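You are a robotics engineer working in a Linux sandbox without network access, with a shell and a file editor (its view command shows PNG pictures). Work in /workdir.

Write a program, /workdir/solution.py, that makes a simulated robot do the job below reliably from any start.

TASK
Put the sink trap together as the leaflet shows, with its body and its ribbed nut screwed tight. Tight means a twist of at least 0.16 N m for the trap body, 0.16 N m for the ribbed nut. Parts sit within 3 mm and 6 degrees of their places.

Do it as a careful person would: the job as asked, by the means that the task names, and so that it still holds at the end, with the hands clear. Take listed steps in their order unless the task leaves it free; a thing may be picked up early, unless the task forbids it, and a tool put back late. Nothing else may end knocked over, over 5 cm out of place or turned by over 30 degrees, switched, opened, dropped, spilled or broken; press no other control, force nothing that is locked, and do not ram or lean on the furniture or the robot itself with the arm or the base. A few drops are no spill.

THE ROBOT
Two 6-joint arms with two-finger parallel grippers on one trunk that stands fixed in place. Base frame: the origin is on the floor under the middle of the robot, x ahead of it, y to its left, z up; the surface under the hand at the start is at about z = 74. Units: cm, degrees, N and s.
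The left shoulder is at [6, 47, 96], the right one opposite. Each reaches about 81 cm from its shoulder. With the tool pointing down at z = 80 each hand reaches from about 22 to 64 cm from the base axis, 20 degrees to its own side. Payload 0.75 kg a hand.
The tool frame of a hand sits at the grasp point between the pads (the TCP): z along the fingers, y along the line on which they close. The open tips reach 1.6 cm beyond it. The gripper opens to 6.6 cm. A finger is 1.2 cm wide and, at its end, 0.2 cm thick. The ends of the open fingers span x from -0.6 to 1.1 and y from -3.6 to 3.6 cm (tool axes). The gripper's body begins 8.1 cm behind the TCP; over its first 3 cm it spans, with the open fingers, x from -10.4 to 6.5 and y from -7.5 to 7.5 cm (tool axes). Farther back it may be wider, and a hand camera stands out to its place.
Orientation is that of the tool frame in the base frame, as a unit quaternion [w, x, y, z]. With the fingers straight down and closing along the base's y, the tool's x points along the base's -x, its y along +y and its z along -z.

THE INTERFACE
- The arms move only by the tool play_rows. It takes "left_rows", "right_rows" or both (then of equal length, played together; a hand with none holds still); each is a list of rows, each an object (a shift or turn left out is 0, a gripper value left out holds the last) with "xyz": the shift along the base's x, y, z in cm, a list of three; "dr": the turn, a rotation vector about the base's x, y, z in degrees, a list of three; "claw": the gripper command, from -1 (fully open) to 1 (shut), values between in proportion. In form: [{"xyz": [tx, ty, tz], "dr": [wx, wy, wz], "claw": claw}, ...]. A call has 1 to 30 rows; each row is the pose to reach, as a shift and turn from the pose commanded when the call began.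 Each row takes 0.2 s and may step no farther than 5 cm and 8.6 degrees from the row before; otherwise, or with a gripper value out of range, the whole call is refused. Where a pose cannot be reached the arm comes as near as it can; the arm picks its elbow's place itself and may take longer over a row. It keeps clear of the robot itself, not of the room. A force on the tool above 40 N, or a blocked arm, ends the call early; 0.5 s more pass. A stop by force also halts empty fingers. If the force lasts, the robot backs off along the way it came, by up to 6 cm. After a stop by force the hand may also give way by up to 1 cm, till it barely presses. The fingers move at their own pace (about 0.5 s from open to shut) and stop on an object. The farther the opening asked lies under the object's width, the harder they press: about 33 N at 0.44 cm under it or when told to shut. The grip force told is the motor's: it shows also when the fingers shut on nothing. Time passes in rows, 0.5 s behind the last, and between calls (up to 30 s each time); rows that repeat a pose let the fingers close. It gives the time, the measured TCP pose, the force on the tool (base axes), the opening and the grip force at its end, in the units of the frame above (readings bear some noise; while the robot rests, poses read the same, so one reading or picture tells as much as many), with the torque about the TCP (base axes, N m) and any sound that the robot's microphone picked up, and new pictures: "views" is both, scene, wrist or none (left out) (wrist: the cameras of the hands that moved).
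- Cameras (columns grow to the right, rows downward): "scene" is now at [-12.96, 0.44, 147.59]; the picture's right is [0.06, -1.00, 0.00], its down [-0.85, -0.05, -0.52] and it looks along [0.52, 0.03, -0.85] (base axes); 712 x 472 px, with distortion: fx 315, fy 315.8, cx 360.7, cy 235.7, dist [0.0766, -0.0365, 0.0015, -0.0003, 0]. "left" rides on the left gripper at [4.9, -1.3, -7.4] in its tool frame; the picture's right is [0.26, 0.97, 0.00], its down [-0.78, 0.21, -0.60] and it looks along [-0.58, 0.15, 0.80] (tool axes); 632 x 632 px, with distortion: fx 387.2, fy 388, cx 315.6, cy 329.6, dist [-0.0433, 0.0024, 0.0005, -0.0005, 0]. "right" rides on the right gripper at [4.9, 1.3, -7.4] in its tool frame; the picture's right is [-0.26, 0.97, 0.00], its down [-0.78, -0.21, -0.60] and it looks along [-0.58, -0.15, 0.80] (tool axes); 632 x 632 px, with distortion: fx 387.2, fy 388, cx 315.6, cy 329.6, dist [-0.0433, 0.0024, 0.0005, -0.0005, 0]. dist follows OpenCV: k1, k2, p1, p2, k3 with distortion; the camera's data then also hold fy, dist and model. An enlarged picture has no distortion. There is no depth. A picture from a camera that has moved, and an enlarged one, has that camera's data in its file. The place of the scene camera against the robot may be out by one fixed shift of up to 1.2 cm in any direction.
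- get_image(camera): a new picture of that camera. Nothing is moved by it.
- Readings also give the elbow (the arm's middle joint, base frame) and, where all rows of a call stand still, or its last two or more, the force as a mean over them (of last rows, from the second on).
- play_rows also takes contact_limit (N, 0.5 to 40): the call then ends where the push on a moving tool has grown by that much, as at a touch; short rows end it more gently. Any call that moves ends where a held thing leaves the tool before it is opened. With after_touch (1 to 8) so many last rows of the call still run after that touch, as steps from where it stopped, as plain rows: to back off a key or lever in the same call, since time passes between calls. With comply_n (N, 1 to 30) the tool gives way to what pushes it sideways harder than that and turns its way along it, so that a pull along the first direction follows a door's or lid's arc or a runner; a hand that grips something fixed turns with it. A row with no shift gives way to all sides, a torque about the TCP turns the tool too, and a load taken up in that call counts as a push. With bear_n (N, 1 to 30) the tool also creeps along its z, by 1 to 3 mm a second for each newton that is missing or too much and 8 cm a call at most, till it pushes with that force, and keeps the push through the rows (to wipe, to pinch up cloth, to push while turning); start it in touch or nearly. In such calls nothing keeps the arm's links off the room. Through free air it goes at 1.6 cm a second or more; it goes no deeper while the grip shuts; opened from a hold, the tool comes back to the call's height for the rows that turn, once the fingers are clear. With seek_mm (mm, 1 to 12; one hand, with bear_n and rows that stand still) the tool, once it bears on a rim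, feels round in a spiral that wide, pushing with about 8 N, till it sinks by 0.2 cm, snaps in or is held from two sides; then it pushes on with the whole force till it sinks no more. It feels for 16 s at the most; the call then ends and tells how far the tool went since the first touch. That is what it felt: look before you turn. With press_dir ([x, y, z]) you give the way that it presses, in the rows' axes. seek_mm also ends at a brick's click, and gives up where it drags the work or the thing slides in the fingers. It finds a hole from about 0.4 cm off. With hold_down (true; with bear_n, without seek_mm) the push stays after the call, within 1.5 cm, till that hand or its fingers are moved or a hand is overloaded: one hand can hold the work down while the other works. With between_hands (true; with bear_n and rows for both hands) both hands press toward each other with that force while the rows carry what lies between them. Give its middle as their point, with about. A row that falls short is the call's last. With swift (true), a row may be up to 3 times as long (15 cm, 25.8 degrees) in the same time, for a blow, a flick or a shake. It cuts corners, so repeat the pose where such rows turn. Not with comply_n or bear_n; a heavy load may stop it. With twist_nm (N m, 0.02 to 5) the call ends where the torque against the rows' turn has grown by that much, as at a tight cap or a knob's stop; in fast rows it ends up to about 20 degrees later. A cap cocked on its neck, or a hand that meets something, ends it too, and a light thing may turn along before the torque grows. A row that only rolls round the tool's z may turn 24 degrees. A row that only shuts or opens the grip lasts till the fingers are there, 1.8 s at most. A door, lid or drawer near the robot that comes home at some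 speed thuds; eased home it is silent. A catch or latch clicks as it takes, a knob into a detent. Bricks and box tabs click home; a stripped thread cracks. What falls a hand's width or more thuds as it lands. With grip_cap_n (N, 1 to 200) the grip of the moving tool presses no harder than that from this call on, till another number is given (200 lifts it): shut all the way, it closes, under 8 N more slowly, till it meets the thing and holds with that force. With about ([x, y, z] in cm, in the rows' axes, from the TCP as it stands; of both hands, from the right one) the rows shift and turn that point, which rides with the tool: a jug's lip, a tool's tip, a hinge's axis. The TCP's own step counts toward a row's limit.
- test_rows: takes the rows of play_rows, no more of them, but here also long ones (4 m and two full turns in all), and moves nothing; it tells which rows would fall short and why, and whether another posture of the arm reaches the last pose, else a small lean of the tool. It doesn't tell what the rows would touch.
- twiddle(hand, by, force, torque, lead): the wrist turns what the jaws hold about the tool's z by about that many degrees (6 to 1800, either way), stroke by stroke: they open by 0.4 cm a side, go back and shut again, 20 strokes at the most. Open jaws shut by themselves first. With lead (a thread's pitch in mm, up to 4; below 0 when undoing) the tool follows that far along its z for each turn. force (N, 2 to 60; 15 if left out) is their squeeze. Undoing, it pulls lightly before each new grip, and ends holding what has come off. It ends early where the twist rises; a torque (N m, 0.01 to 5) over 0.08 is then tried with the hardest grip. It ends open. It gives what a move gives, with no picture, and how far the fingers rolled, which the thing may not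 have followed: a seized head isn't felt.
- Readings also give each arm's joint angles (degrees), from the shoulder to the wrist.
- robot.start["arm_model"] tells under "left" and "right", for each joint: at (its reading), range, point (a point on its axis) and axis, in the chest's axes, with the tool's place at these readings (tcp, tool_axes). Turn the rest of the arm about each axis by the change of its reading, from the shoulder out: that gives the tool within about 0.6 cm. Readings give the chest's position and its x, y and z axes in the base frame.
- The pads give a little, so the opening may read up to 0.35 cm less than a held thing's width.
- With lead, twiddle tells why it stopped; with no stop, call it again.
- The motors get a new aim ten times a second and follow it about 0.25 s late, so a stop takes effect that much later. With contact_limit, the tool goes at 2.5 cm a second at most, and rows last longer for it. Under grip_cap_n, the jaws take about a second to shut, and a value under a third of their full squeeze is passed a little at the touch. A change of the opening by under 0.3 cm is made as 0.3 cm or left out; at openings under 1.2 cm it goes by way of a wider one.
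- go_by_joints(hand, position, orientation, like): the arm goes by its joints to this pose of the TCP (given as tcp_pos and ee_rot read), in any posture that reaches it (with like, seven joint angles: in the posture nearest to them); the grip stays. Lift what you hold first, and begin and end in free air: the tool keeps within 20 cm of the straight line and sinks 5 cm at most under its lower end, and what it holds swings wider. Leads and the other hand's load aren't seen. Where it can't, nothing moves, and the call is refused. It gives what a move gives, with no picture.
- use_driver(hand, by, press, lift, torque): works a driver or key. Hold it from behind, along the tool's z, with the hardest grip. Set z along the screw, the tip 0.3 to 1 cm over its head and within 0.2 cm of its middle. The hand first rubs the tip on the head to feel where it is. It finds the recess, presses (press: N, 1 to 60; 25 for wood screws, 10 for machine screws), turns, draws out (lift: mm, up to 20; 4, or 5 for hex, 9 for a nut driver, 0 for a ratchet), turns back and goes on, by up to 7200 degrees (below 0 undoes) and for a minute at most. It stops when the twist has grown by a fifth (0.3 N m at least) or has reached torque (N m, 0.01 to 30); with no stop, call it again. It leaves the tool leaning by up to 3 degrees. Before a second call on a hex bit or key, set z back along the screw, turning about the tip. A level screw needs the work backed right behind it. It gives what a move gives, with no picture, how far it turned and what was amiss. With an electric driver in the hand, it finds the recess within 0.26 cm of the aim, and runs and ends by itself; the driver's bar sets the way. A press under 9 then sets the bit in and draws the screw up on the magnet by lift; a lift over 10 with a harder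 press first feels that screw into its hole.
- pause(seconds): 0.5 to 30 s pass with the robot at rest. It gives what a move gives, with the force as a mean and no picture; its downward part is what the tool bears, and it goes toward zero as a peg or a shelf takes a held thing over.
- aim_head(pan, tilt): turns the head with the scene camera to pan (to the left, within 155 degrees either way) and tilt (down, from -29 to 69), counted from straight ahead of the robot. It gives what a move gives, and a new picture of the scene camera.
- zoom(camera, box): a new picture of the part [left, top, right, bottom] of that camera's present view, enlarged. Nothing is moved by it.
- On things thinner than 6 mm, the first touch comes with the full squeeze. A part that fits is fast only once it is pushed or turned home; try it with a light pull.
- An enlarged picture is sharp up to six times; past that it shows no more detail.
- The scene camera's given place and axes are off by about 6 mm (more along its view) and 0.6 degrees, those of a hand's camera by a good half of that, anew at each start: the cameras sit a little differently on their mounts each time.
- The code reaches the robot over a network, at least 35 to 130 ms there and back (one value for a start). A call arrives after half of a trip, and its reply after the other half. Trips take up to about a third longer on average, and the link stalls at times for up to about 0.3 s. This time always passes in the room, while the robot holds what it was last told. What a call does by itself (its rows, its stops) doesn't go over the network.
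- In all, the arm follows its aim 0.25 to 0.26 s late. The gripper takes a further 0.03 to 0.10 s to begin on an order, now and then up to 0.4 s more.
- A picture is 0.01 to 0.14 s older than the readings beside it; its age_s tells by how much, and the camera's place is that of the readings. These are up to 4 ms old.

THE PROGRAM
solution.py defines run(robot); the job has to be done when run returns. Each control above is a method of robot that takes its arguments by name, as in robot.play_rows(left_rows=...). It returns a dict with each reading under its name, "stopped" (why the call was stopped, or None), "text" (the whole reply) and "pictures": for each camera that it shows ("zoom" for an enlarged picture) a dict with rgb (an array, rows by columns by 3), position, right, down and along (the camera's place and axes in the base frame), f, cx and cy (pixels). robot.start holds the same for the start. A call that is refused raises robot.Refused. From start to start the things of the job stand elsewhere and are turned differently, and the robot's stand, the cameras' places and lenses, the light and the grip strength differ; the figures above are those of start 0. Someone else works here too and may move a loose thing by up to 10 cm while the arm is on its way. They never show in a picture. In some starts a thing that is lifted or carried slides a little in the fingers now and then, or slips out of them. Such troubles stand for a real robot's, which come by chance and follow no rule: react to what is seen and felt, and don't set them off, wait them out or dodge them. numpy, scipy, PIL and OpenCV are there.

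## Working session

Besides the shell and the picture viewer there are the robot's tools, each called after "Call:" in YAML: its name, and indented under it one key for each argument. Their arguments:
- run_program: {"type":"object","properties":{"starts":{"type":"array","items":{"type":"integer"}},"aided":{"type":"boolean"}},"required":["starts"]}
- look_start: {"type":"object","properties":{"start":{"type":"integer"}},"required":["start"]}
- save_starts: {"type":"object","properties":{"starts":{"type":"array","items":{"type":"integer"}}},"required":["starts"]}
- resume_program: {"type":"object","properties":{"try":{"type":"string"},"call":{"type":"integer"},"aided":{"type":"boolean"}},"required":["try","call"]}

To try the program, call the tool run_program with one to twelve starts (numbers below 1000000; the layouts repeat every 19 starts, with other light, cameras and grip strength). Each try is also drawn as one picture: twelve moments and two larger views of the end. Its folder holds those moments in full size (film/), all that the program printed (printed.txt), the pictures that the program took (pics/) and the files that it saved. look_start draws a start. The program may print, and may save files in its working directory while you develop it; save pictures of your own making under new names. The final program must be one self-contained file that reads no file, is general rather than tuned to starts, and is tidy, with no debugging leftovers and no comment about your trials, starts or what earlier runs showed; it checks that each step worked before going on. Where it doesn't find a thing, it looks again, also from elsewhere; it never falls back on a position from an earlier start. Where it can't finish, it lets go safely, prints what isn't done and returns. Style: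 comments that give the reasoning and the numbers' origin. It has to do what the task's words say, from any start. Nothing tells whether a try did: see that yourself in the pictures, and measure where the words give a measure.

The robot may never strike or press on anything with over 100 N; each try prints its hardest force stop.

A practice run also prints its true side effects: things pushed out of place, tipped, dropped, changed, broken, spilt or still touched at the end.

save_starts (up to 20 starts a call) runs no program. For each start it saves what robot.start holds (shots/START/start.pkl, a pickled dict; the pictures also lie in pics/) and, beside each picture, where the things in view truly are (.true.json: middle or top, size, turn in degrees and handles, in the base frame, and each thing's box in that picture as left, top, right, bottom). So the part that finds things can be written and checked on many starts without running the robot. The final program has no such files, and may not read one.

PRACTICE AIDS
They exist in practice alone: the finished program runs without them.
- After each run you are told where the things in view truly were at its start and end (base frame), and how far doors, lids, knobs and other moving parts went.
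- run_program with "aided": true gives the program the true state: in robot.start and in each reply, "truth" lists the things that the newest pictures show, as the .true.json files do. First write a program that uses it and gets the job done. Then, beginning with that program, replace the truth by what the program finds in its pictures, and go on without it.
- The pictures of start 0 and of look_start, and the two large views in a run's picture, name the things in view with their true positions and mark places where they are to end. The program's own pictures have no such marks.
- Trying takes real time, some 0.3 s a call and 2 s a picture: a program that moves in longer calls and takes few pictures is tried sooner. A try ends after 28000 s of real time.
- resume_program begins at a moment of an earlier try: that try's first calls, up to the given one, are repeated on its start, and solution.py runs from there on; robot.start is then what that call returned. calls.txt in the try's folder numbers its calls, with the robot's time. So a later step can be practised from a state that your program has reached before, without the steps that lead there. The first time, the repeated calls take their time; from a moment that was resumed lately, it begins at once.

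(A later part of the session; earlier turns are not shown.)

```bash
cd /workdir; ls; ls runs | tail; wc -l src/*
```

```text
an.py
build.py
dev.py
finger.pkl
last.sh
lg.sh
lib0.py
mont.py
off.py
p1.py
p10.py
p11.py
p12.py
p13.py
p2.py
p3.py
p4.py
p5.py
p6.py
p7.py
p8.py
p9.py
pc.py
pics
poses.pkl
prof.py
rec.py
runs
shots
solution.py
src
src_old
start0
t1.py
t10.py
t11.py
t12.py
t13.py
t14.py
t2.py
t3.py
t4.py
t5.py
t6.py
t7.py
t8.py
t9.py
v
038_start43
038_start44
038_start45
038_start46
038_start47
039_start19
040_start19
040_start20
040_start21
040_start26
    95 src/a_geom.py
   187 src/b_shapes.py
   276 src/c_vision.py
    98 src/d_belief.py
   246 src/e_arm.py
   253 src/f_world.py
   219 src/g_plan.py
   238 src/h_hands.py
   336 src/i_job.py
  1948 total
```

```bash
cd /workdir; cat src/a_geom* src/b_shapes*
```

```text
import collections
import contextlib
import itertools

import cv2
import numpy as np
from scipy.spatial import ConvexHull
from scipy.spatial.transform import Rotation


class Trouble(Exception):
    """A step didn't work out."""


# ------------------------------------------------------------------------------------------
# Geometry.  Lengths are in cm, angles in degrees, poses are 4 x 4 matrices in the base frame.
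# ------------------------------------------------------------------------------------------
UP = np.array([0.0, 0.0, 1.0])
DOWN = np.diag([-1.0, 1.0, -1.0])       # the tool's axes with the fingers straight down


def turn(vector):
    """The rotation matrix of a rotation vector in degrees."""
    return cv2.Rodrigues(np.radians(np.array(vector, float)))[0]


def turn_of(matrix):
    """The rotation vector, in degrees, of a rotation matrix."""
    return np.degrees(Rotation.from_matrix(matrix).as_rotvec())


def yaw(angle):
    return turn([0, 0, angle])


def pitch(angle):
    return turn([0, angle, 0])


def pose(place=(0, 0, 0), axes=None):
    result = np.eye(4)
    result[:3, 3] = place
    if axes is not None:
        result[:3, :3] = axes
    return result


def inverse(frame):
    return pose(-frame[:3, :3].T @ frame[:3, 3], frame[:3, :3].T)


def apply(frame, points):
    return np.asarray(points, float) @ frame[:3, :3].T + frame[:3, 3]


def about(point, vector, shift=(0, 0, 0)):
    """The motion that turns about a point and then shifts."""
    axes = turn(vector)
    return pose(np.asarray(point) - axes @ point + shift, axes)


def length(vector):
    return float(np.linalg.norm(vector))


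def unit(vector):
    return np.asarray(vector, float) / max(length(vector), 1e-12)


def swing(start, end):
    """The shortest rotation vector that takes one direction into another."""
    normal = np.cross(start, end)
    return unit(normal) * np.degrees(np.arctan2(length(normal), np.dot(start, end)))


def lean(frame):
    """By how many degrees a frame's z leans from the vertical."""
    return length(swing(frame[:3, 2], UP))


def upright(frame):
    """The nearest frame whose z is vertical, up or down."""
    return about(frame[:3, 3], swing(frame[:3, 2], UP * np.sign(frame[2, 2]))) @ frame


def bearing(vector):
    return float(np.degrees(np.arctan2(vector[1], vector[0])))


def heading(angle):
    return np.array([np.cos(np.radians(angle)), np.sin(np.radians(angle)), 0.0])


def wrap(angle):
    return (angle + 180.0) % 360.0 - 180.0


# ------------------------------------------------------------------------------------------
# The parts.  Each is made of turned solids, given by their section (radius, height).
# ------------------------------------------------------------------------------------------
class Lathe:
    """A solid of revolution about its z; the section runs anticlockwise round the material."""

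    def __init__(self, section, frame=None, faint=()):
        self.frame = np.eye(4) if frame is None else frame
        self.start = np.array(section, float)
        self.end = np.roll(self.start, -1, 0)
        along = self.end - self.start
        self.normal = along[:, ::-1] * [1, -1] / np.linalg.norm(along, axis=1)[:, None]
        self.faint = faint          # corners that show no line unless they are the silhouette
        self.radius, (self.low, self.high) = self.start[:, 0].max(), np.sort(self.start[:, 1])[[0, -1]]

    def edges(self, eye, step):
        """Points, tangents and weights of the rims and silhouettes as seen from eye."""
        away, side = np.hypot(eye[0], eye[1]), np.arctan2(eye[1], eye[0])
        points, tangents, weights = [], [], []
        for i, ((r, z), (r2, z2), normal) in enumerate(zip(self.start, self.end, self.normal)):
            if r > 0.05:
                angle = side + np.linspace(0, 2 * np.pi, int(2 * np.pi * r / step) + 8, endpoint=False)
                facing = [n[0] * (away * np.cos(angle - side) - r) + n[1] * (eye[2] - z) > 0
                          for n in (self.normal[i - 1], normal)]
                sharp = self.normal[i - 1] @ normal < 0.9 and i not in self.faint
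                weight = np.where(facing[0] ^ facing[1], 1.0, 0.6 * (facing[0] & sharp))
                angle, weight = angle[weight > 0], weight[weight > 0]
                cos, sin = np.cos(angle), np.sin(angle)
                points.append(np.stack([r * cos, r * sin, np.full(len(cos), z)], 1))
                tangents.append(np.stack([-sin, cos, 0 * cos], 1))
                weights.append(weight)
            if normal[0] > 0.2:
                cos = (r - normal[1] * (eye[2] - z) / normal[0]) / max(away, 1e-6)
                size = np.hypot(r2 - r, z2 - z)
                count = int(round(size / step))
                for angle in (side + np.arccos(cos) * np.array([-1, 1]) if abs(cos) < 1 and count else ()):
                    a, b = (np.array([q * np.cos(angle), q * np.sin(angle), h]) for q, h in ((r, z), (r2, z2)))
                    points.append(a + (np.arange(count)[:, None] + 0.5) / count * (b - a))
                    tangents.append(np.tile((b - a) / size, (count, 1)))
                    weights.append(np.ones(count))
        return np.concatenate(points), np.concatenate(tangents), np.concatenate(weights)

    def hides(self, eye, points):
        """Which points have this solid between themselves and the eye."""
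        ray = eye - points
        ray /= np.linalg.norm(ray, axis=1)[:, None]
        # The solid is taken 0.1 mm thinner, so that it doesn't hide its own silhouette.
        (r0, z0), (r1, z1) = (self.start - 0.01 * self.normal).T, (self.end - 0.01 * self.normal).T
        p2 = (points[:, :2] ** 2).sum(1)[:, None]
        pd = (points[:, :2] * ray[:, :2]).sum(1)[:, None]
        d2 = (ray[:, :2] ** 2).sum(1)[:, None]
        pz, dz = points[:, 2:], ray[:, 2:]
        flat = np.abs(z1 - z0) < 1e-6
        with np.errstate(all="ignore"):
            t = (z0[flat] - pz) / dz
            radius = np.sqrt(p2 + 2 * t * pd + t * t * d2)
            hidden = ((t > 0.04) & ((radius - r0[flat]) * (radius - r1[flat]) < 0)).any(1)
            r0, z0, r1, z1 = r0[~flat], z0[~flat], r1[~flat], z1[~flat]
            slope = (r1 - r0) / (z1 - z0)
            here, grows = r0 + slope * (pz - z0), slope * dz
            a, b, c = d2 - grows ** 2, pd - here * grows, p2 - here ** 2
            root = np.sqrt(b * b - a * c)
            for t in ((-b - root) / a, (-b + root) / a):
                z = pz + t * dz
                hidden |= ((t > 0.04) & ((z - z0) * (z - z1) < 0)).any(1)
        return hidden

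    def distance(self, points):
        """From each point to the cylinder round the solid."""
        return np.maximum(np.hypot(points[:, 0], points[:, 1]) - self.radius,
                          np.maximum(self.low - points[:, 2], points[:, 2] - self.high))

    def skin(self):
        """Points about 1 cm apart on the surface."""
        points = []
        for a, b in zip(self.start, self.end):
            for r, z in np.linspace(a, b, int(length(b - a)) + 1, endpoint=False):
                points += [r * heading(angle) + z * UP for angle in np.arange(0, 360, 360 / int(6 * r + 1))]
        return np.array(points)


class Block:
    """The convex hull of some corners; lines are those of its edges that show as straight ones."""

    def __init__(self, corners, lines=()):
        self.frame = np.eye(4)
        self.corners = np.array(corners, float)
        self.hull = ConvexHull(self.corners)
        self.planes = np.unique(self.hull.equations.round(6), axis=0)
        self.lines = lines
        self.radius, self.high = 0.0, 0.0

    def edges(self, eye, step):
        points, tangents = [np.zeros((0, 3))], [np.zeros((0, 3))]
        for first, second in self.lines:
            a, b = self.corners[first], self.corners[second]
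            count = int(length(b - a) / step) + 1
            points.append(a + (np.arange(count)[:, None] + 0.5) / count * (b - a))
            tangents.append(np.tile(unit(b - a), (count, 1)))
        points = np.concatenate(points)
        return points, np.concatenate(tangents), np.ones(len(points))

    def hides(self, eye, points):
        """Clip each line of sight by the faces, taken 0.1 mm farther in: does a piece remain?"""
        here = points @ self.planes[:, :3].T + self.planes[:, 3] + 0.01
        there = self.planes[:, :3] @ eye + self.planes[:, 3] + 0.01
        with np.errstate(all="ignore"):
            crossing = here / (here - there)
        enters = np.where(here > 0, np.where(there < here, crossing, np.inf), 0).max(1)
        leaves = np.where((there > 0) & (here <= 0), crossing, 1).min(1)
        return enters < leaves

    def distance(self, points):
        return (points @ self.planes[:, :3].T + self.planes[:, 3]).max(1)

    def skin(self):
        points = []
        for a, b, c in self.corners[self.hull.simplices]:
            count = int(max(length(b - a), length(c - a), length(c - b)) / 1.5) + 1
            points += [a + (i * (b - a) + j * (c - a)) / count
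                       for i in range(count + 1) for j in range(count + 1 - i)]
        points = np.array(points)
        kept = np.unique(np.round(points / 1.2), axis=0, return_index=True)[1]
        return np.r_[self.corners, points[kept]]


def box(xs, ys, zs):
    return Block([(x, y, z) for x in xs for y in ys for z in zs])


class Shape:
    def __init__(self, name, *solids):
        self.name, self.solids = name, solids
        self.radius, self.height = solids[0].radius, solids[0].high
        self.middle = np.array([0, 0, self.height / 2])
        self.skin = np.concatenate([apply(solid.frame, solid.skin()) for solid in solids])
        self.centre = (self.skin.min(0) + self.skin.max(0)) / 2        # of the ball round it
        self.size = np.linalg.norm(self.skin - self.centre, axis=1).max()


# The sections were measured by fitting them to enlarged pictures of each part.
OUTLET_HEIGHT, OUTLET_REACH = 3.2, 5.8
BOWL = Shape("bowl", Lathe([(0, 0), (2.77, 0), (2.9, 0.18), (2.9, 4.2), (2.5, 4.2), (2.5, 5.4),
                            (2.4, 5.6), (2.2, 5.6), (2.2, 0.35), (0, 0.35)], faint=(4, 5, 8)))
BASKET = Shape("basket", Lathe([(0, 0), (1.88, 0), (2.1, 4.3), (1.9, 4.3), (1.7, 0.25), (0.5, 0.25),
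                                (0.5, 6.7), (0.36, 6.8), (0, 6.8)], faint=(4, 5)))
SEAL = Shape("seal", Lathe([(2.63, 0), (2.84, 0), (2.9, 0.07), (2.9, 0.32), (2.84, 0.4), (2.63, 0.4),
                            (2.56, 0.32), (2.56, 0.07)], faint=range(8)))
BODY = Shape("body", Lathe([(2.66, 0), (2.95, 0), (2.95, 5.2), (2.6, 5.8), (1.97, 5.8), (1.97, 7.94),
                            (1.92, 8), (1.65, 8), (1.65, 5.25), (2.66, 5.25)], faint=(5, 8, 9)),
             Lathe([(1.54, 2.7), (1.7, 2.7), (1.7, 4.8), (1.85, 4.8), (1.85, OUTLET_REACH),
                    (1.54, OUTLET_REACH)], pose([0, 0, OUTLET_HEIGHT], pitch(90)), faint=(0, 1, 2)))
PIPE = Shape("pipe", Lathe([(1.3, 0), (1.6, 0), (1.6, 8.5), (1.3, 8.5)]))
WASHER = Shape("washer", Lathe([(1.72, 0), (1.9, 0), (1.95, 0.08), (1.95, 0.5), (1.9, 0.6), (1.72, 0.6),
                                (1.64, 0.5), (1.64, 0.08)], faint=range(8)))
NUT = Shape("nut", Lathe([(2.1, 0), (2.46, 0), (2.46, 2.2), (1.66, 2.2), (1.66, 1.92), (2.1, 1.92)]))
SOCKET = Shape("socket", Lathe([(1.7, 0), (2, 0), (2, 2.08), (2.5, 2.08), (2.8, 4), (2.22, 4), (2.1, 3.85),
                                (2.1, 2.1), (1.3, 2.1), (1.3, 1.8), (1.7, 1.8)], faint=(6,)))
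GRID = Shape("grid", Lathe([(0, 0), (1.9, 0), (2, 0.3), (2, 1.58), (3, 1.58), (2.9, 1.8), (1.9, 1.8),
                            (1.77, 1.62), (1.77, 0.25), (0, 0.25)], faint=(7,)))
STOPPER = Shape("stopper", Lathe([(0, 0), (1.55, 0), (1.7, 0.8), (1.6, 1), (0.45, 1), (0.45, 1.9),
                                  (0.9, 2.18), (0.9, 3.1), (0.6, 3.3), (0, 3.3)], faint=(2, 4)))
PARTS = (BOWL, BASKET, SEAL, BODY, PIPE, WASHER, NUT, SOCKET, GRID, STOPPER)     # the leaflet's order
RINGS = (SEAL, WASHER)


def finger(side):
    """A finger in the tool frame with the hand shut, as fitted to the hand cameras' pictures."""
    blade = [(0.9, 0, 1.45), (-0.07, 0, 1.45), (0.9, 0.2, 1.45), (-0.07, 0.2, 1.45),
             (-2.37, 0.63, -5), (2.22, 0.63, -5), (2.22, 2.95, -5), (-2.37, 2.95, -5)]
    knuckle = [(x, y, z) for y in (0.63, 3.3) for x, z in
               ((1.8, -3.9), (2.85, -5), (2.8, -5.8), (2.2, -8.1), (-2.4, -8.1), (-2.4, -5))]
    return Shape("finger", Block(np.multiply(blade, [1, side, 1]), lines=((0, 1), (1, 4), (2, 6))),
                 Block(np.multiply(knuckle, [1, side, 1])))


FINGERS = {side: finger(side) for side in (-1, 1)}
# The rail, the camera in use, the housing opposite it, and the motor up to the wrist.
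PALM = Shape("palm", box((-3, 3), (-7.5, 7.5), (-11, -7.5)), box((3, 6.5), (-3, 3), (-11, -7)),
             box((-12, -3), (-3, 3), (-14, -8.1)), box((-4, 4), (-4.5, 4.5), (-22, -11)))
WIDEST = 6.6


def fingers_at(width):
    return [(FINGERS[side], pose([0, side * width / 2, 0])) for side in (-1, 1)]
```

```bash
cd /workdir; cat src/c_vision* src/d_belief*
```

```text
# ------------------------------------------------------------------------------------------
# Seeing: the outlines of known shapes are fitted to the edges of pictures.
# ------------------------------------------------------------------------------------------
MARGIN = 80     # the farthest that an outline is slid, in pixels of a shrunk picture


class View:
    """One picture, its camera and its edges."""

    def __init__(self, picture):
        self.rgb = np.ascontiguousarray(picture["rgb"])
        self.height, self.width = self.rgb.shape[:2]
        axes = np.array([picture["right"], picture["down"], picture["along"]], float).T
        self.pose = pose(picture["position"], Rotation.from_matrix(axes).as_matrix())
        self.focal = np.array([picture["f"], picture.get("fy") or picture["f"]], float)
        self.centre = np.array([picture["cx"], picture["cy"]], float)
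        self.dist = np.array(picture.get("dist", np.zeros(5)), float)
        self._edges, self._layers = {}, {}

    @property
    def place(self):
        return self.pose[:3, 3]

    def project(self, points):
        local = (np.atleast_2d(points) - self.place) @ self.pose[:3, :3]
        x, y = (local[:, :2] / np.maximum(local[:, 2:], 0.3)).T
        k1, k2, p1, p2, k3 = self.dist
        r2 = np.minimum(x * x + y * y, 2.5)     # the lens model folds back far outside the picture
        radial = 1 + r2 * (k1 + r2 * (k2 + r2 * k3))
        bent = np.stack([x * radial + 2 * p1 * x * y + p2 * (r2 + 2 * x * x),
                         y * radial + p1 * (r2 + 2 * y * y) + 2 * p2 * x * y], 1)
        return bent * self.focal + self.centre

    def rays(self, pixels):
        flat = (np.atleast_2d(pixels) - self.centre) / self.focal
        flat = cv2.undistortPoints(flat.reshape(-1, 1, 2), np.eye(3), self.dist).reshape(-1, 2)
        return np.c_[flat, np.ones(len(flat))] @ self.pose[:3, :3].T

    def on_level(self, pixels, level):
        rays = self.rays(pixels)
        return self.place + rays * ((level - self.place[2]) / rays[:, 2:])

    def scale(self, point):
        """Pixels per cm at a point."""
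        return self.focal[0] / max((point - self.place) @ self.pose[:3, 2], 1.0)

    def shows(self, pixels, margin=3):
        return np.all((pixels > margin) & (pixels < np.array([self.width, self.height]) - 1 - margin), 1)

    def off_middle(self, point):
        """How far from the picture's middle a point shows; 1 is the picture's rim."""
        return np.abs(2 * self.project(point)[0] / [self.width, self.height] - 1).max()

    def edges(self, shrink=1):
        """The colour gradient's tensor (xx, xy, yy), in units of the picture's own grain."""
        if shrink not in self._edges:
            # The logarithm makes an edge in the shade count like one in the light.
            image = np.log(self.rgb.astype(np.float32) + 30)
            if shrink > 1:
                image = cv2.GaussianBlur(image, (0, 0), 0.4 * shrink)[::shrink, ::shrink]
            image = cv2.GaussianBlur(image, (0, 0), 0.9)
            dx, dy = cv2.Sobel(image, -1, 1, 0, scale=1 / 8), cv2.Sobel(image, -1, 0, 1, scale=1 / 8)
            tensor = np.stack([(dx * dx).mean(2), (dx * dy).mean(2), (dy * dy).mean(2)], 2)
            grain = max(3.0 * np.sqrt(np.median(tensor[..., 0] + tensor[..., 2])), 0.012)
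            self._edges[shrink] = tensor / np.float32(grain ** 2)
        return self._edges[shrink]

    def layers(self, shrink):
        """How clear an edge each pixel has in each of twelve directions, with a blank margin."""
        if shrink not in self._layers:
            clear = [saturate(edge_strength(self.edges(shrink), np.cos(angle), np.sin(angle)))
                     for angle in np.arange(12) * np.pi / 12]
            self._layers[shrink] = [np.pad(cv2.GaussianBlur(layer.astype(np.float32), (0, 0), 0.8), MARGIN)
                                    for layer in clear]
        return self._layers[shrink]

    def tint(self, points):
        """The median colour at some points as brightness, red less blue and green, in logarithms,
        so that the light and the camera's cast cancel in the difference of two tints."""
        pixels = self.project(points)
        columns, rows = np.round(pixels[self.shows(pixels)]).astype(int).T
        if not len(rows):
            return np.full(3, np.inf)
        red, green, blue = colour = np.median(np.log(self.rgb[rows, columns] + 10.0), 0)
        return np.array([colour.mean(), red - blue, green - colour.mean()])


def edge_strength(tensor, nx, ny):
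    """The gradient across a line with this normal, less what runs along it (clutter has both)."""
    xx, xy, yy = tensor[..., 0], tensor[..., 1], tensor[..., 2]
    across = np.maximum(nx * nx * xx + 2 * nx * ny * xy + ny * ny * yy, 0)
    return np.maximum(np.sqrt(across) - 1.5 * np.sqrt(np.maximum(xx + yy - across, 0)), 0)


def saturate(strength):
    return strength ** 2 / (strength ** 2 + 1)


class Thing:
    """Shapes that move as one, at a pose."""

    def __init__(self, members, at):
        self.members = members
        self.shape = members[0][0]
        self.pose = at.copy()
        self.match = self.seen = 0.0        # the share of its visible outline on edges; its length
        self.least_match = 0.0              # that share among the edges that run the worst way
        self.evidence = None                # the normal equations of the last fit

    @property
    def middle(self):
        return apply(self.pose, self.shape.middle)

    def solids(self):
        return [(solid, self.pose @ at @ solid.frame) for shape, at in self.members
                for solid in shape.solids]

    def motion_to(self, other):
        """The shift of its middle and the turn that would bring it to another pose."""
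        return np.r_[apply(other, self.shape.middle) - self.middle,
                     turn_of(other[:3, :3] @ self.pose[:3, :3].T)]

    def may_hide(self, eye, other):
        """Do the balls round the two overlap as seen from eye?"""
        sights = [apply(thing.pose, thing.shape.centre) - eye for thing in (self, other)]
        spans = [np.arcsin(min(1.0, max(shape.size + length(at[:3, 3]) for shape, at in thing.members)
                               / length(sight))) for thing, sight in zip((self, other), sights)]
        return max(spans) > 1.5 or np.arccos(np.clip(unit(sights[0]) @ unit(sights[1]), -1, 1)) < sum(spans)

    def visible(self, view, points, others):
        """Which of its points are in the picture and hidden neither by itself nor by others."""
        keep = view.shows(view.project(points)) & ((points - view.place) @ view.pose[:3, 2] > 1)
        for solid, at in [solid for thing in (self, *others) for solid in thing.solids()]:
            back = inverse(at)
            keep[keep] = ~solid.hides(apply(back, view.place), apply(back, points[keep]))
        return keep

    def face(self, view, others=()):
        """The points of its first shape's surface that show."""
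        points = apply(self.pose, self.shape.skin)
        return points[self.visible(view, points, others)]

    def outline(self, view, others=(), spacing=7.0):
        """Visible edge points: in space, in the picture, their normals there, their weights."""
        step = max(spacing / view.scale(self.middle), 0.08)
        found = []
        for solid, at in self.solids():
            points, tangents, weights = solid.edges(apply(inverse(at), view.place), step)
            found.append((apply(at, points), tangents @ at[:3, :3].T, weights))
        points, tangents, weights = (np.concatenate(column) for column in zip(*found))
        keep = self.visible(view, points, others)
        points, tangents, weights = points[keep], tangents[keep], weights[keep]
        pixels = view.project(points)
        along = view.project(points + 0.01 * tangents) - pixels
        size = np.maximum(np.linalg.norm(along, axis=1), 1e-9)
        normals = np.stack([-along[:, 1], along[:, 0]], 1) / size[:, None]
        # Points that crowd in the picture, where an edge runs away from the camera, count less.
        weights = weights * np.minimum(size / (0.01 * view.scale(self.middle)), 1.0) * step
        return points, pixels, normals, weights


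def nearest_edges(view, pixels, normals, reach):
    """For each point the offset along its normal to the likeliest edge, and how clear that is."""
    shrink = 1 if reach < 7 else 2 if reach < 16 else 4
    half = int(np.ceil(2.2 * reach / shrink)) + 1
    offsets = np.arange(-half, half + 1, dtype=np.float32)
    tensor = 0
    for slide in (-1.5, 0, 1.5):        # three parallel probes average out the grain
        start = pixels / shrink + slide * normals[:, ::-1] * [1, -1]
        grid = (start[:, None] + offsets[None, :, None] * normals[:, None]).astype(np.float32)
        tensor = tensor + cv2.remap(view.edges(shrink), grid, None, cv2.INTER_LINEAR) / 3
    strength = edge_strength(tensor, normals[:, :1], normals[:, 1:])
    before, here, after = strength[:, :-2], strength[:, 1:-1], strength[:, 2:]
    fine = np.clip(0.5 * (before - after) / np.minimum(before - 2 * here + after, -1e-6), -0.5, 0.5)
    where = (offsets[1:-1] + fine) * shrink
    merit = ((here >= before) & (here > after)) * saturate(here) * np.exp(-0.5 * (where / reach) ** 2)
    best = np.argmax(merit * (1 + here) ** 0.25, 1)
    rows = np.arange(len(best))
    return where[rows, best], merit[rows, best]


def slide_search(view, thing, others, reach, grain=0.07):
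    """The three best shifts across the view, up to reach cm, that lay the outline on edges.
    A grain of 0.7 mm resolves the thinnest rims; a coarser one forgives a rougher guess."""
    scale = view.scale(thing.middle)
    shrink = int(max(1, round(scale * grain)))
    _, pixels, normals, weights = thing.outline(view, others, spacing=4.0 * shrink)
    if len(pixels) < 8:
        return []
    span = min(int(np.ceil(reach * scale / shrink)), MARGIN - 1)
    layers = view.layers(shrink)
    bins = np.round(np.arctan2(normals[:, 1], normals[:, 0]) / (np.pi / 12)).astype(int) % 12
    total = np.zeros((2 * span + 1, 2 * span + 1), np.float32)
    for (u, v), k, weight in zip(np.round(pixels / shrink).astype(int) + MARGIN - span, bins, weights):
        total += np.float32(weight) * layers[k][v:v + 2 * span + 1, u:u + 2 * span + 1]
    total /= weights.sum()
    peaks = np.argwhere(total >= cv2.dilate(total, np.ones((5, 5))))
    peaks = peaks[np.argsort(-total[tuple(peaks.T)])[:3]]
    middle = view.project(thing.middle)[0]
    distance = length(thing.middle - view.place)
    result = []
    for row, column in peaks:
        ray = unit(view.rays(middle + np.array([column - span, row - span]) * shrink)[0])
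        # The view is turned, not shifted, onto the edges: that keeps the outline's shape.
        result.append((float(total[row, column]),
                       about(view.place, swing((thing.middle - view.place) / distance, ray))))
    return result


def outline_slope(view, middle, points, pixels, normals):
    """By how many pixels each point of an outline moves outward with a shift and a turn."""
    slope = np.stack([((view.project(points + 0.01 * axis) - pixels) * normals).sum(1)
                      for axis in np.eye(3)], 1) / 0.01
    return np.c_[slope, np.radians(np.cross(points - middle, slope))]


def settle(view, thing, others, expected, doubt, reaches=(0.2, 0.12, 0.07, 0.04, 0.03)):
    """Gauss-Newton steps that pull the outline onto the edges within reach (cm), against a spring
    toward the expected pose that is as soft as the doubt (a covariance) about it."""
    stiffness = np.linalg.inv(doubt)
    thing.match = thing.seen = 0.0
    for reach in reaches:
        middle = thing.middle
        points, pixels, normals, weights = thing.outline(view, others)
        if len(points) < 8:
            return
        scale = view.scale(middle)
        misses, merits = nearest_edges(view, pixels, normals, max(reach * scale, 1.0))
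        # An edge is good to about 0.1 mm plus half a pixel, anew along each cm of outline.
        noise = 0.01 * scale + 0.5
        rows, misses = outline_slope(view, middle, points, pixels, normals) / noise, misses / noise
        robust = weights * merits
        for width in (4.0, 2.0, 1.2, 1.2):
            normal, pull = rows.T @ (rows * robust[:, None]), rows.T @ (robust * misses)
            step = np.linalg.solve(normal + stiffness, pull + stiffness @ thing.motion_to(expected))
            robust = weights * merits / (1 + ((misses - rows @ step) / (width * max(1, reach / 0.05))) ** 2)
        thing.pose = about(middle, step[3:], step[:3]) @ thing.pose
        thing.evidence = normal, pull - normal @ step
    _, pixels, normals, weights = thing.outline(view, others)
    if len(pixels) >= 8:
        merits = nearest_edges(view, pixels, normals, 0.02 * scale + 0.7)[1]
        thing.seen, thing.match = weights.sum(), weights @ merits / weights.sum()
        ways = weights * (normals @ [np.cos(np.arange(8) * np.pi / 8), np.sin(np.arange(8) * np.pi / 8)]).T ** 4
        thing.least_match = (ways @ merits / (ways.sum(1) + 1e-9)).min()


def locate(view, thing, others, doubt):
    """Find a thing near its pose: slide a few likely outlines over the view, settle the best."""
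    expected, middle = thing.pose, thing.middle
    sight = unit(middle - view.place)
    across = np.eye(3) - np.outer(sight, sight)
    reach = 2 * np.sqrt(np.linalg.eigvalsh(across @ doubt[:3, :3] @ across)[-1])
    others = [other for other in others if other.may_hide(view.place, thing)]
    points, pixels, normals, _ = thing.outline(view, others)
    if len(points) < 8:
        return
    # The ways in which the doubt changes the outline's form by more than 0.6 mm are tried out.
    rows = outline_slope(view, middle, points, pixels, normals)
    rows = (rows - normals @ np.linalg.lstsq(normals, rows, rcond=None)[0]) / view.scale(middle)
    root = np.linalg.cholesky(doubt)
    sizes, ways = np.linalg.eigh(root.T @ rows.T @ rows @ root / len(rows))
    found = []
    for motion in [np.zeros(6)] + [share * root @ way for size, way in zip(sizes, ways.T)
                                   if size > 0.06 ** 2 for share in (-0.8, 0.8)]:
        thing.pose = about(middle, motion[3:], motion[:3]) @ expected
        found += [(merit, move @ thing.pose) for merit, move in slide_search(view, thing, others, reach)]
    found.sort(key=lambda entry: -entry[0])
    best = (0.0, 0.0, expected, None)
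    for start in [start for merit, start in found[:4] if merit > 0.7 * found[0][0]] + [expected]:
        thing.pose = start
        settle(view, thing, others, expected, doubt)
        if thing.match > best[0]:
            best = (thing.match, thing.seen, thing.pose, thing.evidence)
    thing.match, thing.seen, thing.pose, thing.evidence = best


# ------------------------------------------------------------------------------------------
# Knowing: one Kalman filter holds the errors of the arms and cameras and the parts' poses.
# ------------------------------------------------------------------------------------------
class Belief:
    """The joint covariance of items that have six numbers each and can be nudged."""

    def __init__(self):
        self.items = []
        self.cov = np.zeros((0, 0))

    def add(self, item, spread):
        item.slot = slice(len(self.cov), len(self.cov) + 6)
        self.items.append(item)
        self.cov = np.pad(self.cov, (0, 6))
        self.loosen(item, spread)
        return item

    def loosen(self, item, spread, hinge=None):
        """Add doubt; that of a frame's turn is about the hinge, a point in its carrier's frame."""
        root = np.diag(spread * np.ones(6))
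        if hinge is not None:
            root[:3, 3:] = np.radians(np.cross(root[3:, 3:], apply(item.local, item.pivot) - hinge)).T
        self.cov[item.slot, item.slot] += root @ root.T

    def forget(self, item, spread, hinge=None):
        self.cov[item.slot] = self.cov[:, item.slot] = 0
        self.loosen(item, spread, hinge)

    def nudge(self, change):
        for item in self.items:
            item.nudge(change[item.slot])

    def copy(self):
        return self.cov.copy(), [dict(vars(item)) for item in self.items]

    def revert(self, copy):
        self.cov = copy[0].copy()
        for item, state in zip(self.items, copy[1]):
            vars(item).update(state)


class Angles:
    """One number for each joint of an arm."""

    def __init__(self, value=0.0):
        self.value = np.full(6, value)

    def nudge(self, change):
        self.value = self.value + change


class Frame:
    """A pose in the base frame or, with a carrier, in that arm's tool frame.  Its six numbers
    are a shift along these axes and a turn about the pivot."""

    def __init__(self, local, pivot=(0, 0, 0), carrier=None):
        self.local, self.pivot, self.carrier = local, pivot, carrier

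    @property
    def pose(self):
        return self.carrier.pose @ self.local if self.carrier else self.local

    def nudge(self, change):
        self.local = about(apply(self.local, self.pivot), change[3:], change[:3]) @ self.local

    def slope(self, point, size):
        """How a point that rides on this frame shifts and turns with each number of the belief."""
        result = self.carrier.slope(point, size) if self.carrier else np.zeros((6, size))
        axes = self.carrier.pose[:3, :3] if self.carrier else np.eye(3)
        lever = point - apply(self.pose, self.pivot)
        result[:, self.slot] = np.block([[axes, np.radians(np.cross(axes.T, lever)).T],
                                         [np.zeros((3, 3)), axes]])
        return result


class Camera(Frame):
    """The pose that comes with a picture is only the first guess: its error changes with the
    wrist's roll, while the joint angles and a learnt mount give the pose to 0.2 mm."""

    def __init__(self, name, picture, carrier=None):
        self.name, self.wide = name, View(picture)
        super().__init__(inverse(carrier.pose) @ self.wide.pose if carrier else self.wide.pose, carrier=carrier)


class Part(Frame):
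    def __init__(self, shape, members=None, carrier=None):
        super().__init__(np.eye(4), shape.middle, carrier)
        self.shape, self.members = shape, members or [(shape, np.eye(4))]
        self.found = False          # whether its pose is known at all
        self.finder = None          # the camera that found it
        self.shifted = False        # whether it has been moved out of the way
        self.fitted = False         # whether it is in its place in the trap
        self.tight = 0.0            # the twist with which it is screwed down

    def thing(self):
        return Thing(self.members, self.pose)
```

```bash
cd /workdir; cat src/e_arm*
```

```text
# ------------------------------------------------------------------------------------------
# Moving.  The joints are waist, shoulder, elbow, forearm roll, wrist pitch and tool roll.
# ------------------------------------------------------------------------------------------
UPPER_ARM, FOREARM, HAND, CRANK = 30.59, 30.0, 19.97, 11.23     # from the robot's arm_model
# Inside the joints' ranges, and clear of the stretched elbow and the straight wrist.
LOWEST = np.array([-170, -95, 24, -168, 12, -172])
HIGHEST = np.array([170, 66, 170, 168, 120, 172])
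MIRRORED = np.array([1, 0, 0, 1, 0, 1])     # the left arm reads these joints the other way round
SHOULDER, ROLL = np.eye(6)[[1, 5]]


class Arm:
    """One arm.  Its poses and angles are the true ones as far as they are known, not the read."""

    def __init__(self, robot, side, belief):
        self.robot, self.side, self.belief = robot, side, belief
        self.sign = 1 if side == "left" else -1
        self.shoulder = np.array(robot.start["chest position"]) + [6, 47 * self.sign, 0]
        self.offset = belief.add(Angles(), [1.0, 1.5, 1.5, 2.5, 2.5, 2.5])      # true less read
        self.note(robot.start)
        self.command = self.read.copy()     # the angles that the robot is commanding
        self.slack = 0.1                    # the waist's friction as a shift of the tool; it is learnt
        self.load = None                    # the part that it holds
        self.parking = pose([30, 38 * self.sign, 107], DOWN)     # hides none of the board
        self.parked = False
        self.other = self.stopped = None

    def note(self, reply):
        def reading(name):
            return reply[f"{self.side}_{name}"]
        w, x, y, z = reading("ee_rot")
        axes = Rotation.from_quat([x, y, z, w]).as_matrix()
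        # The angles and the quaternion are rounded to 0.1 degree and the place to 0.1 mm;
        # together they give the angles several times finer.
        self.posture = list(reading("joint angles"))
        told = np.delete(self.posture, 2) * np.where(MIRRORED, -self.sign, 1)
        tool, weights = self.tool(told), np.array([[8.0]] * 3 + [[1.0]] * 3)
        miss = np.r_[reading("tcp_pos") - tool[:3, 3], turn_of(axes @ tool[:3, :3].T)]
        slope = self.jacobian(told, tool[:3, 3]) * weights
        self.read = told + np.linalg.solve(slope.T @ slope + np.eye(6), slope.T @ (miss * weights[:, 0]))
        self.read_pose = self.tool(self.read)
        self.force = np.array(reply.get(f"{self.side}_mean force", reading("force")), float)
        self.twist = reading("torque")[2]       # against a clockwise turn, as seen from above
        self.width = reading("gripper_width")

    def chain(self, angles):
        """The tool's pose, and each joint's axis and a point on it."""
        waist = yaw(angles[0])
        fore = waist @ pitch(angles[1] + angles[2])
        rolled = fore @ yaw(angles[3])
        tool = rolled @ pitch(angles[4]) @ yaw(angles[5])
        elbow = self.shoulder + UPPER_ARM * (waist @ pitch(angles[1] + CRANK))[:, 2]
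        wrist = elbow + FOREARM * fore[:, 2]
        return (pose(wrist + HAND * tool[:, 2], tool),
                np.array([UP, waist[:, 1], waist[:, 1], fore[:, 2], rolled[:, 1], tool[:, 2]]),
                np.array([self.shoulder, self.shoulder, elbow, wrist, wrist, wrist]))

    def tool(self, angles):
        return self.chain(angles)[0]

    def solve(self, tool):
        """The angles for a pose of the tool, elbow up; out of reach, those of the stretched arm."""
        to_wrist = tool[:3, 3] - HAND * tool[:3, 2] - self.shoulder
        bend = np.arccos(min((to_wrist @ to_wrist - UPPER_ARM ** 2 - FOREARM ** 2)
                             / (2 * UPPER_ARM * FOREARM), 1.0))
        waist = bearing(to_wrist)
        shoulder = np.degrees(np.arctan2(length(to_wrist[:2]), to_wrist[2]) - np.arctan2(
            FOREARM * np.sin(bend), UPPER_ARM + FOREARM * np.cos(bend))) - CRANK
        elbow = np.degrees(bend) + CRANK
        rest = (yaw(waist) @ pitch(shoulder + elbow)).T @ tool[:3, :3]
        return np.r_[waist, shoulder, elbow, np.degrees([np.arctan2(rest[1, 2], rest[0, 2]),
                                                         np.arccos(np.clip(rest[2, 2], -1, 1)),
                                                         np.arctan2(rest[2, 1], -rest[2, 0])])]

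    def freedom(self, angles):
        """How many degrees the angles are from the nearest limit."""
        read = angles - self.offset.value
        return min((read - LOWEST).min(), (HIGHEST - read).min())

    @property
    def angles(self):
        return self.read + self.offset.value

    @property
    def pose(self):
        return self.tool(self.angles)

    def jacobian(self, angles, point):
        _, axes, origins = self.chain(angles)
        return np.r_[np.radians(np.cross(axes, point - origins)).T, axes.T]

    def slope(self, point, size):
        result = np.zeros((6, size))
        result[:, self.offset.slot] = self.jacobian(self.angles, point)
        return result

    def call(self, control, **arguments):
        try:
            reply = control(**arguments)
        except self.robot.Refused as refusal:
            self.stopped = f"refused: {refusal}"
            return
        self.stopped = reply.get("stopped")
        self.note(reply)
        self.other.note(reply)

    def play(self, rows, **options):
        self.call(self.robot.play_rows, **{f"{self.side}_rows": rows}, **options)
        if self.stopped:
            self.settle()

    def send(self, commands, **options):
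        """Command a list of angles, in rows that the robot takes.  False if it stopped early."""
        before, chain = self.read, [self.command]
        for command in commands:
            step = inverse(self.tool(chain[-1])) @ self.tool(command)
            count = int(max(length(step[:3, 3]) / 4.5, length(turn_of(step[:3, :3])) / 8)) + 1
            chain += list(np.linspace(chain[-1], command, count + 1)[1:])
        self.command = chain[-1]
        for first in range(0, len(chain) - 1, 30):
            start, *poses = [self.tool(command) for command in chain[first:first + 31]]
            self.play([{"xyz": (at[:3, 3] - start[:3, 3]).tolist(),
                        "dr": turn_of(at[:3, :3] @ start[:3, :3].T).tolist()} for at in poses], **options)
            if self.stopped:
                break
        # The offsets change a little with posture.
        self.belief.loosen(self.offset, 0.01 * np.sqrt(np.abs(self.read - before)[:3].sum()))
        return not self.stopped

    def settle(self):
        """Rows count from a commanded pose that the robot doesn't tell at the start or after a
        stop.  This sets it outright, to what holds the arm where it is."""
        self.command, stopped = self.read + self.lead(self.read, 0), self.stopped
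        tool = self.tool(self.command)
        self.call(self.robot.go_by_joints, hand=self.side, like=self.posture, position=tool[:3, 3].tolist(),
                  orientation=np.roll(Rotation.from_matrix(tool[:3, :3]).as_quat(), 1).tolist())
        self.stopped = stopped

    def lead(self, angles, ways):
        """By how much the command has to lie beyond joints that turn these ways (-1 to 1).  The
        sag and the friction were measured by coming to many postures from both sides."""
        reach = length((self.chain(angles)[2][3] - self.shoulder)[:2])
        sideways = np.prod(np.sin(np.radians(angles[3:5])))
        sag = np.array([0, 0.03 * reach, 0.33, -0.38 * sideways, 0.06, 0])
        return np.array([0.18, 0.27 + 0.019 * reach, 0.36, 0.18, 0.3, 0.2]) * ways - sag

    def follow(self, path, sinking=False, **options):
        """Go through a list of angles.  The command leads each moving joint by its friction, so
        that the joint itself keeps to the path.  In the end the lead is taken back, or the joint
        would creep on; with sinking, the joints that will lower the tool keep theirs."""
        goals = np.array(path) - self.offset.value
        ways = np.clip(np.diff(np.r_[[self.read], goals], axis=0) / 0.03, -1, 1)
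        ways[-1] = np.clip((goals[-1] - np.r_[[self.read], goals][-4:][0]) / 0.03, -1, 1)
        kept = ways[-1] * sinking * (np.abs(self.sinking(path[-1])) > 0.1)
        commands = [goal + self.lead(goal, way) for goal, way in zip(goals, ways)]
        done = self.send(commands + commands[-1:] + [goals[-1] + self.lead(goals[-1], kept)], **options)
        if done and np.abs(self.read - goals[-1]).max() > 2.5:      # it is held up, or out of reach
            self.settle()
            self.stopped, done = "it fell short", False
        return done

    def sinking(self, angles):
        """How the joints turn for each cm that the tool sinks."""
        return self.solve(pose(-UP) @ self.tool(angles)) - angles

    def run_up(self, tool):
        """The end of a path that arrives with the joints already turning as they do in sinking."""
        end = self.solve(tool)
        back = np.clip(5 * self.sinking(end), -0.6, 0.6)
        return [end - back * share for share in (1, 1, 0.67, 0.33, 0)]

    def shift(self, steps, **options):
        """Rows that only shift: they scatter by 0.3 mm, rows that also turn by three times that."""
        self.command = self.solve(pose(steps[-1]) @ self.tool(self.command))
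        self.play([{"xyz": [float(x) for x in step]} for step in steps], **options)

    def as_read(self, step):
        """The shift that has to be commanded for a true one."""
        change = np.linalg.solve(self.jacobian(self.angles, self.pose[:3, 3]), np.r_[step, 0, 0, 0])
        return (self.jacobian(self.read, self.read_pose[:3, 3]) @ change)[:3]

    def behind(self):
        """How far the tool stays above where its command would sink it in free air.  Each cm of
        that is a push of about 10 N; friction alone accounts for up to 4 mm."""
        ways = np.sign(self.sinking(self.angles))
        return self.read_pose[2, 3] - self.tool(self.command - self.lead(self.read, ways))[2, 3]

    def glide(self, goal, point, within=0.03):
        """Sink in steps till a point of the tool frame is at goal, steering sideways on the way.
        Returns False if the tool comes to bear on something before."""
        free = np.clip(self.force[2], 4, 6)         # what the joints' friction alone reads as
        for _ in range(30):
            here = apply(self.pose, point)
            miss = goal - here
            if miss[2] > -0.08:
                return True
            outward = heading(self.angles[0])
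            across = np.cross(UP, outward)
            sideways = miss @ across * (abs(miss @ across) > within)
            # Outward it is steered by the elbow, which answers at once only while it is turning.
            gain = 0.7 * min(1.0, abs(self.sinking(self.angles)[2]) / 0.8)
            step = gain * (miss @ outward) * outward + sideways * across
            step[2] = min(max(miss[2], np.clip(0.4 * miss[2], -1.0, -0.25)), -0.12)
            # The waist rests amid its friction; a brief extra shift takes it to the edge and over.
            nudge = across * np.sign(sideways) * self.slack
            step = self.as_read(step)
            self.shift([0.5 * step + nudge, step + nudge, step + nudge, step])
            overshoot = ((apply(self.pose, point) - here) @ across - sideways) * np.sign(sideways)
            self.slack = float(np.clip(self.slack - 0.25 * overshoot, 0.03, 0.25))
            if self.stopped or self.behind() > (0.15 if self.force[2] > free + 4 else 0.8):
                break
        return False

    def sidestep(self, goal, point):
        """Shift on the level till a point of the tool frame is at goal, or just past it."""
        way = unit((goal - apply(self.pose, point)) * [1, 1, 0])
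        for _ in range(6):
            miss = (goal - apply(self.pose, point)) @ way
            if miss < 0.04:
                break
            step, nudge = self.as_read(0.8 * miss * way), self.slack * way
            self.shift([0.5 * step + nudge, step + nudge, step + nudge, step])

    def push(self, force):
        """What the command needs on top to press the upright tool down with a force.  Shoulder
        and elbow give 4.6 and 4 N m for each degree by which they are held back."""
        levers = np.degrees(self.jacobian(self.angles, self.pose[:3, 3])[2]) / 100
        return -force * levers * [0, 1 / 4.6, 1 / 4.0, 0, 0, 0]

    def by_joints(self, start, end):
        """A path that turns all joints evenly, starting and ending gently."""
        far = length(self.tool(end)[:3, 3] - self.tool(start)[:3, 3])
        count = int(max(far / 2.2, np.abs(end - start).max() / 4.5)) + 2
        return [start + (end - start) * (1 - np.cos(np.pi * i / count)) / 2 for i in range(1, count + 1)]

    def straight(self, start, end, step=0.8):
        """A path on which the tool goes in a straight line between two poses."""
        shift, vector = end[:3, 3] - start[:3, 3], turn_of(end[:3, :3] @ start[:3, :3].T)
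        count = int(max(length(shift) / step, length(vector) / 4)) + 1
        return [self.solve(about(start[:3, 3], vector * i / count, shift * i / count) @ start)
                for i in range(1, count + 1)]

    def open_to(self, width):
        self.play([{"claw": float(np.clip(1 - 2 * width / WIDEST, -1, 1))}] * 3)
```

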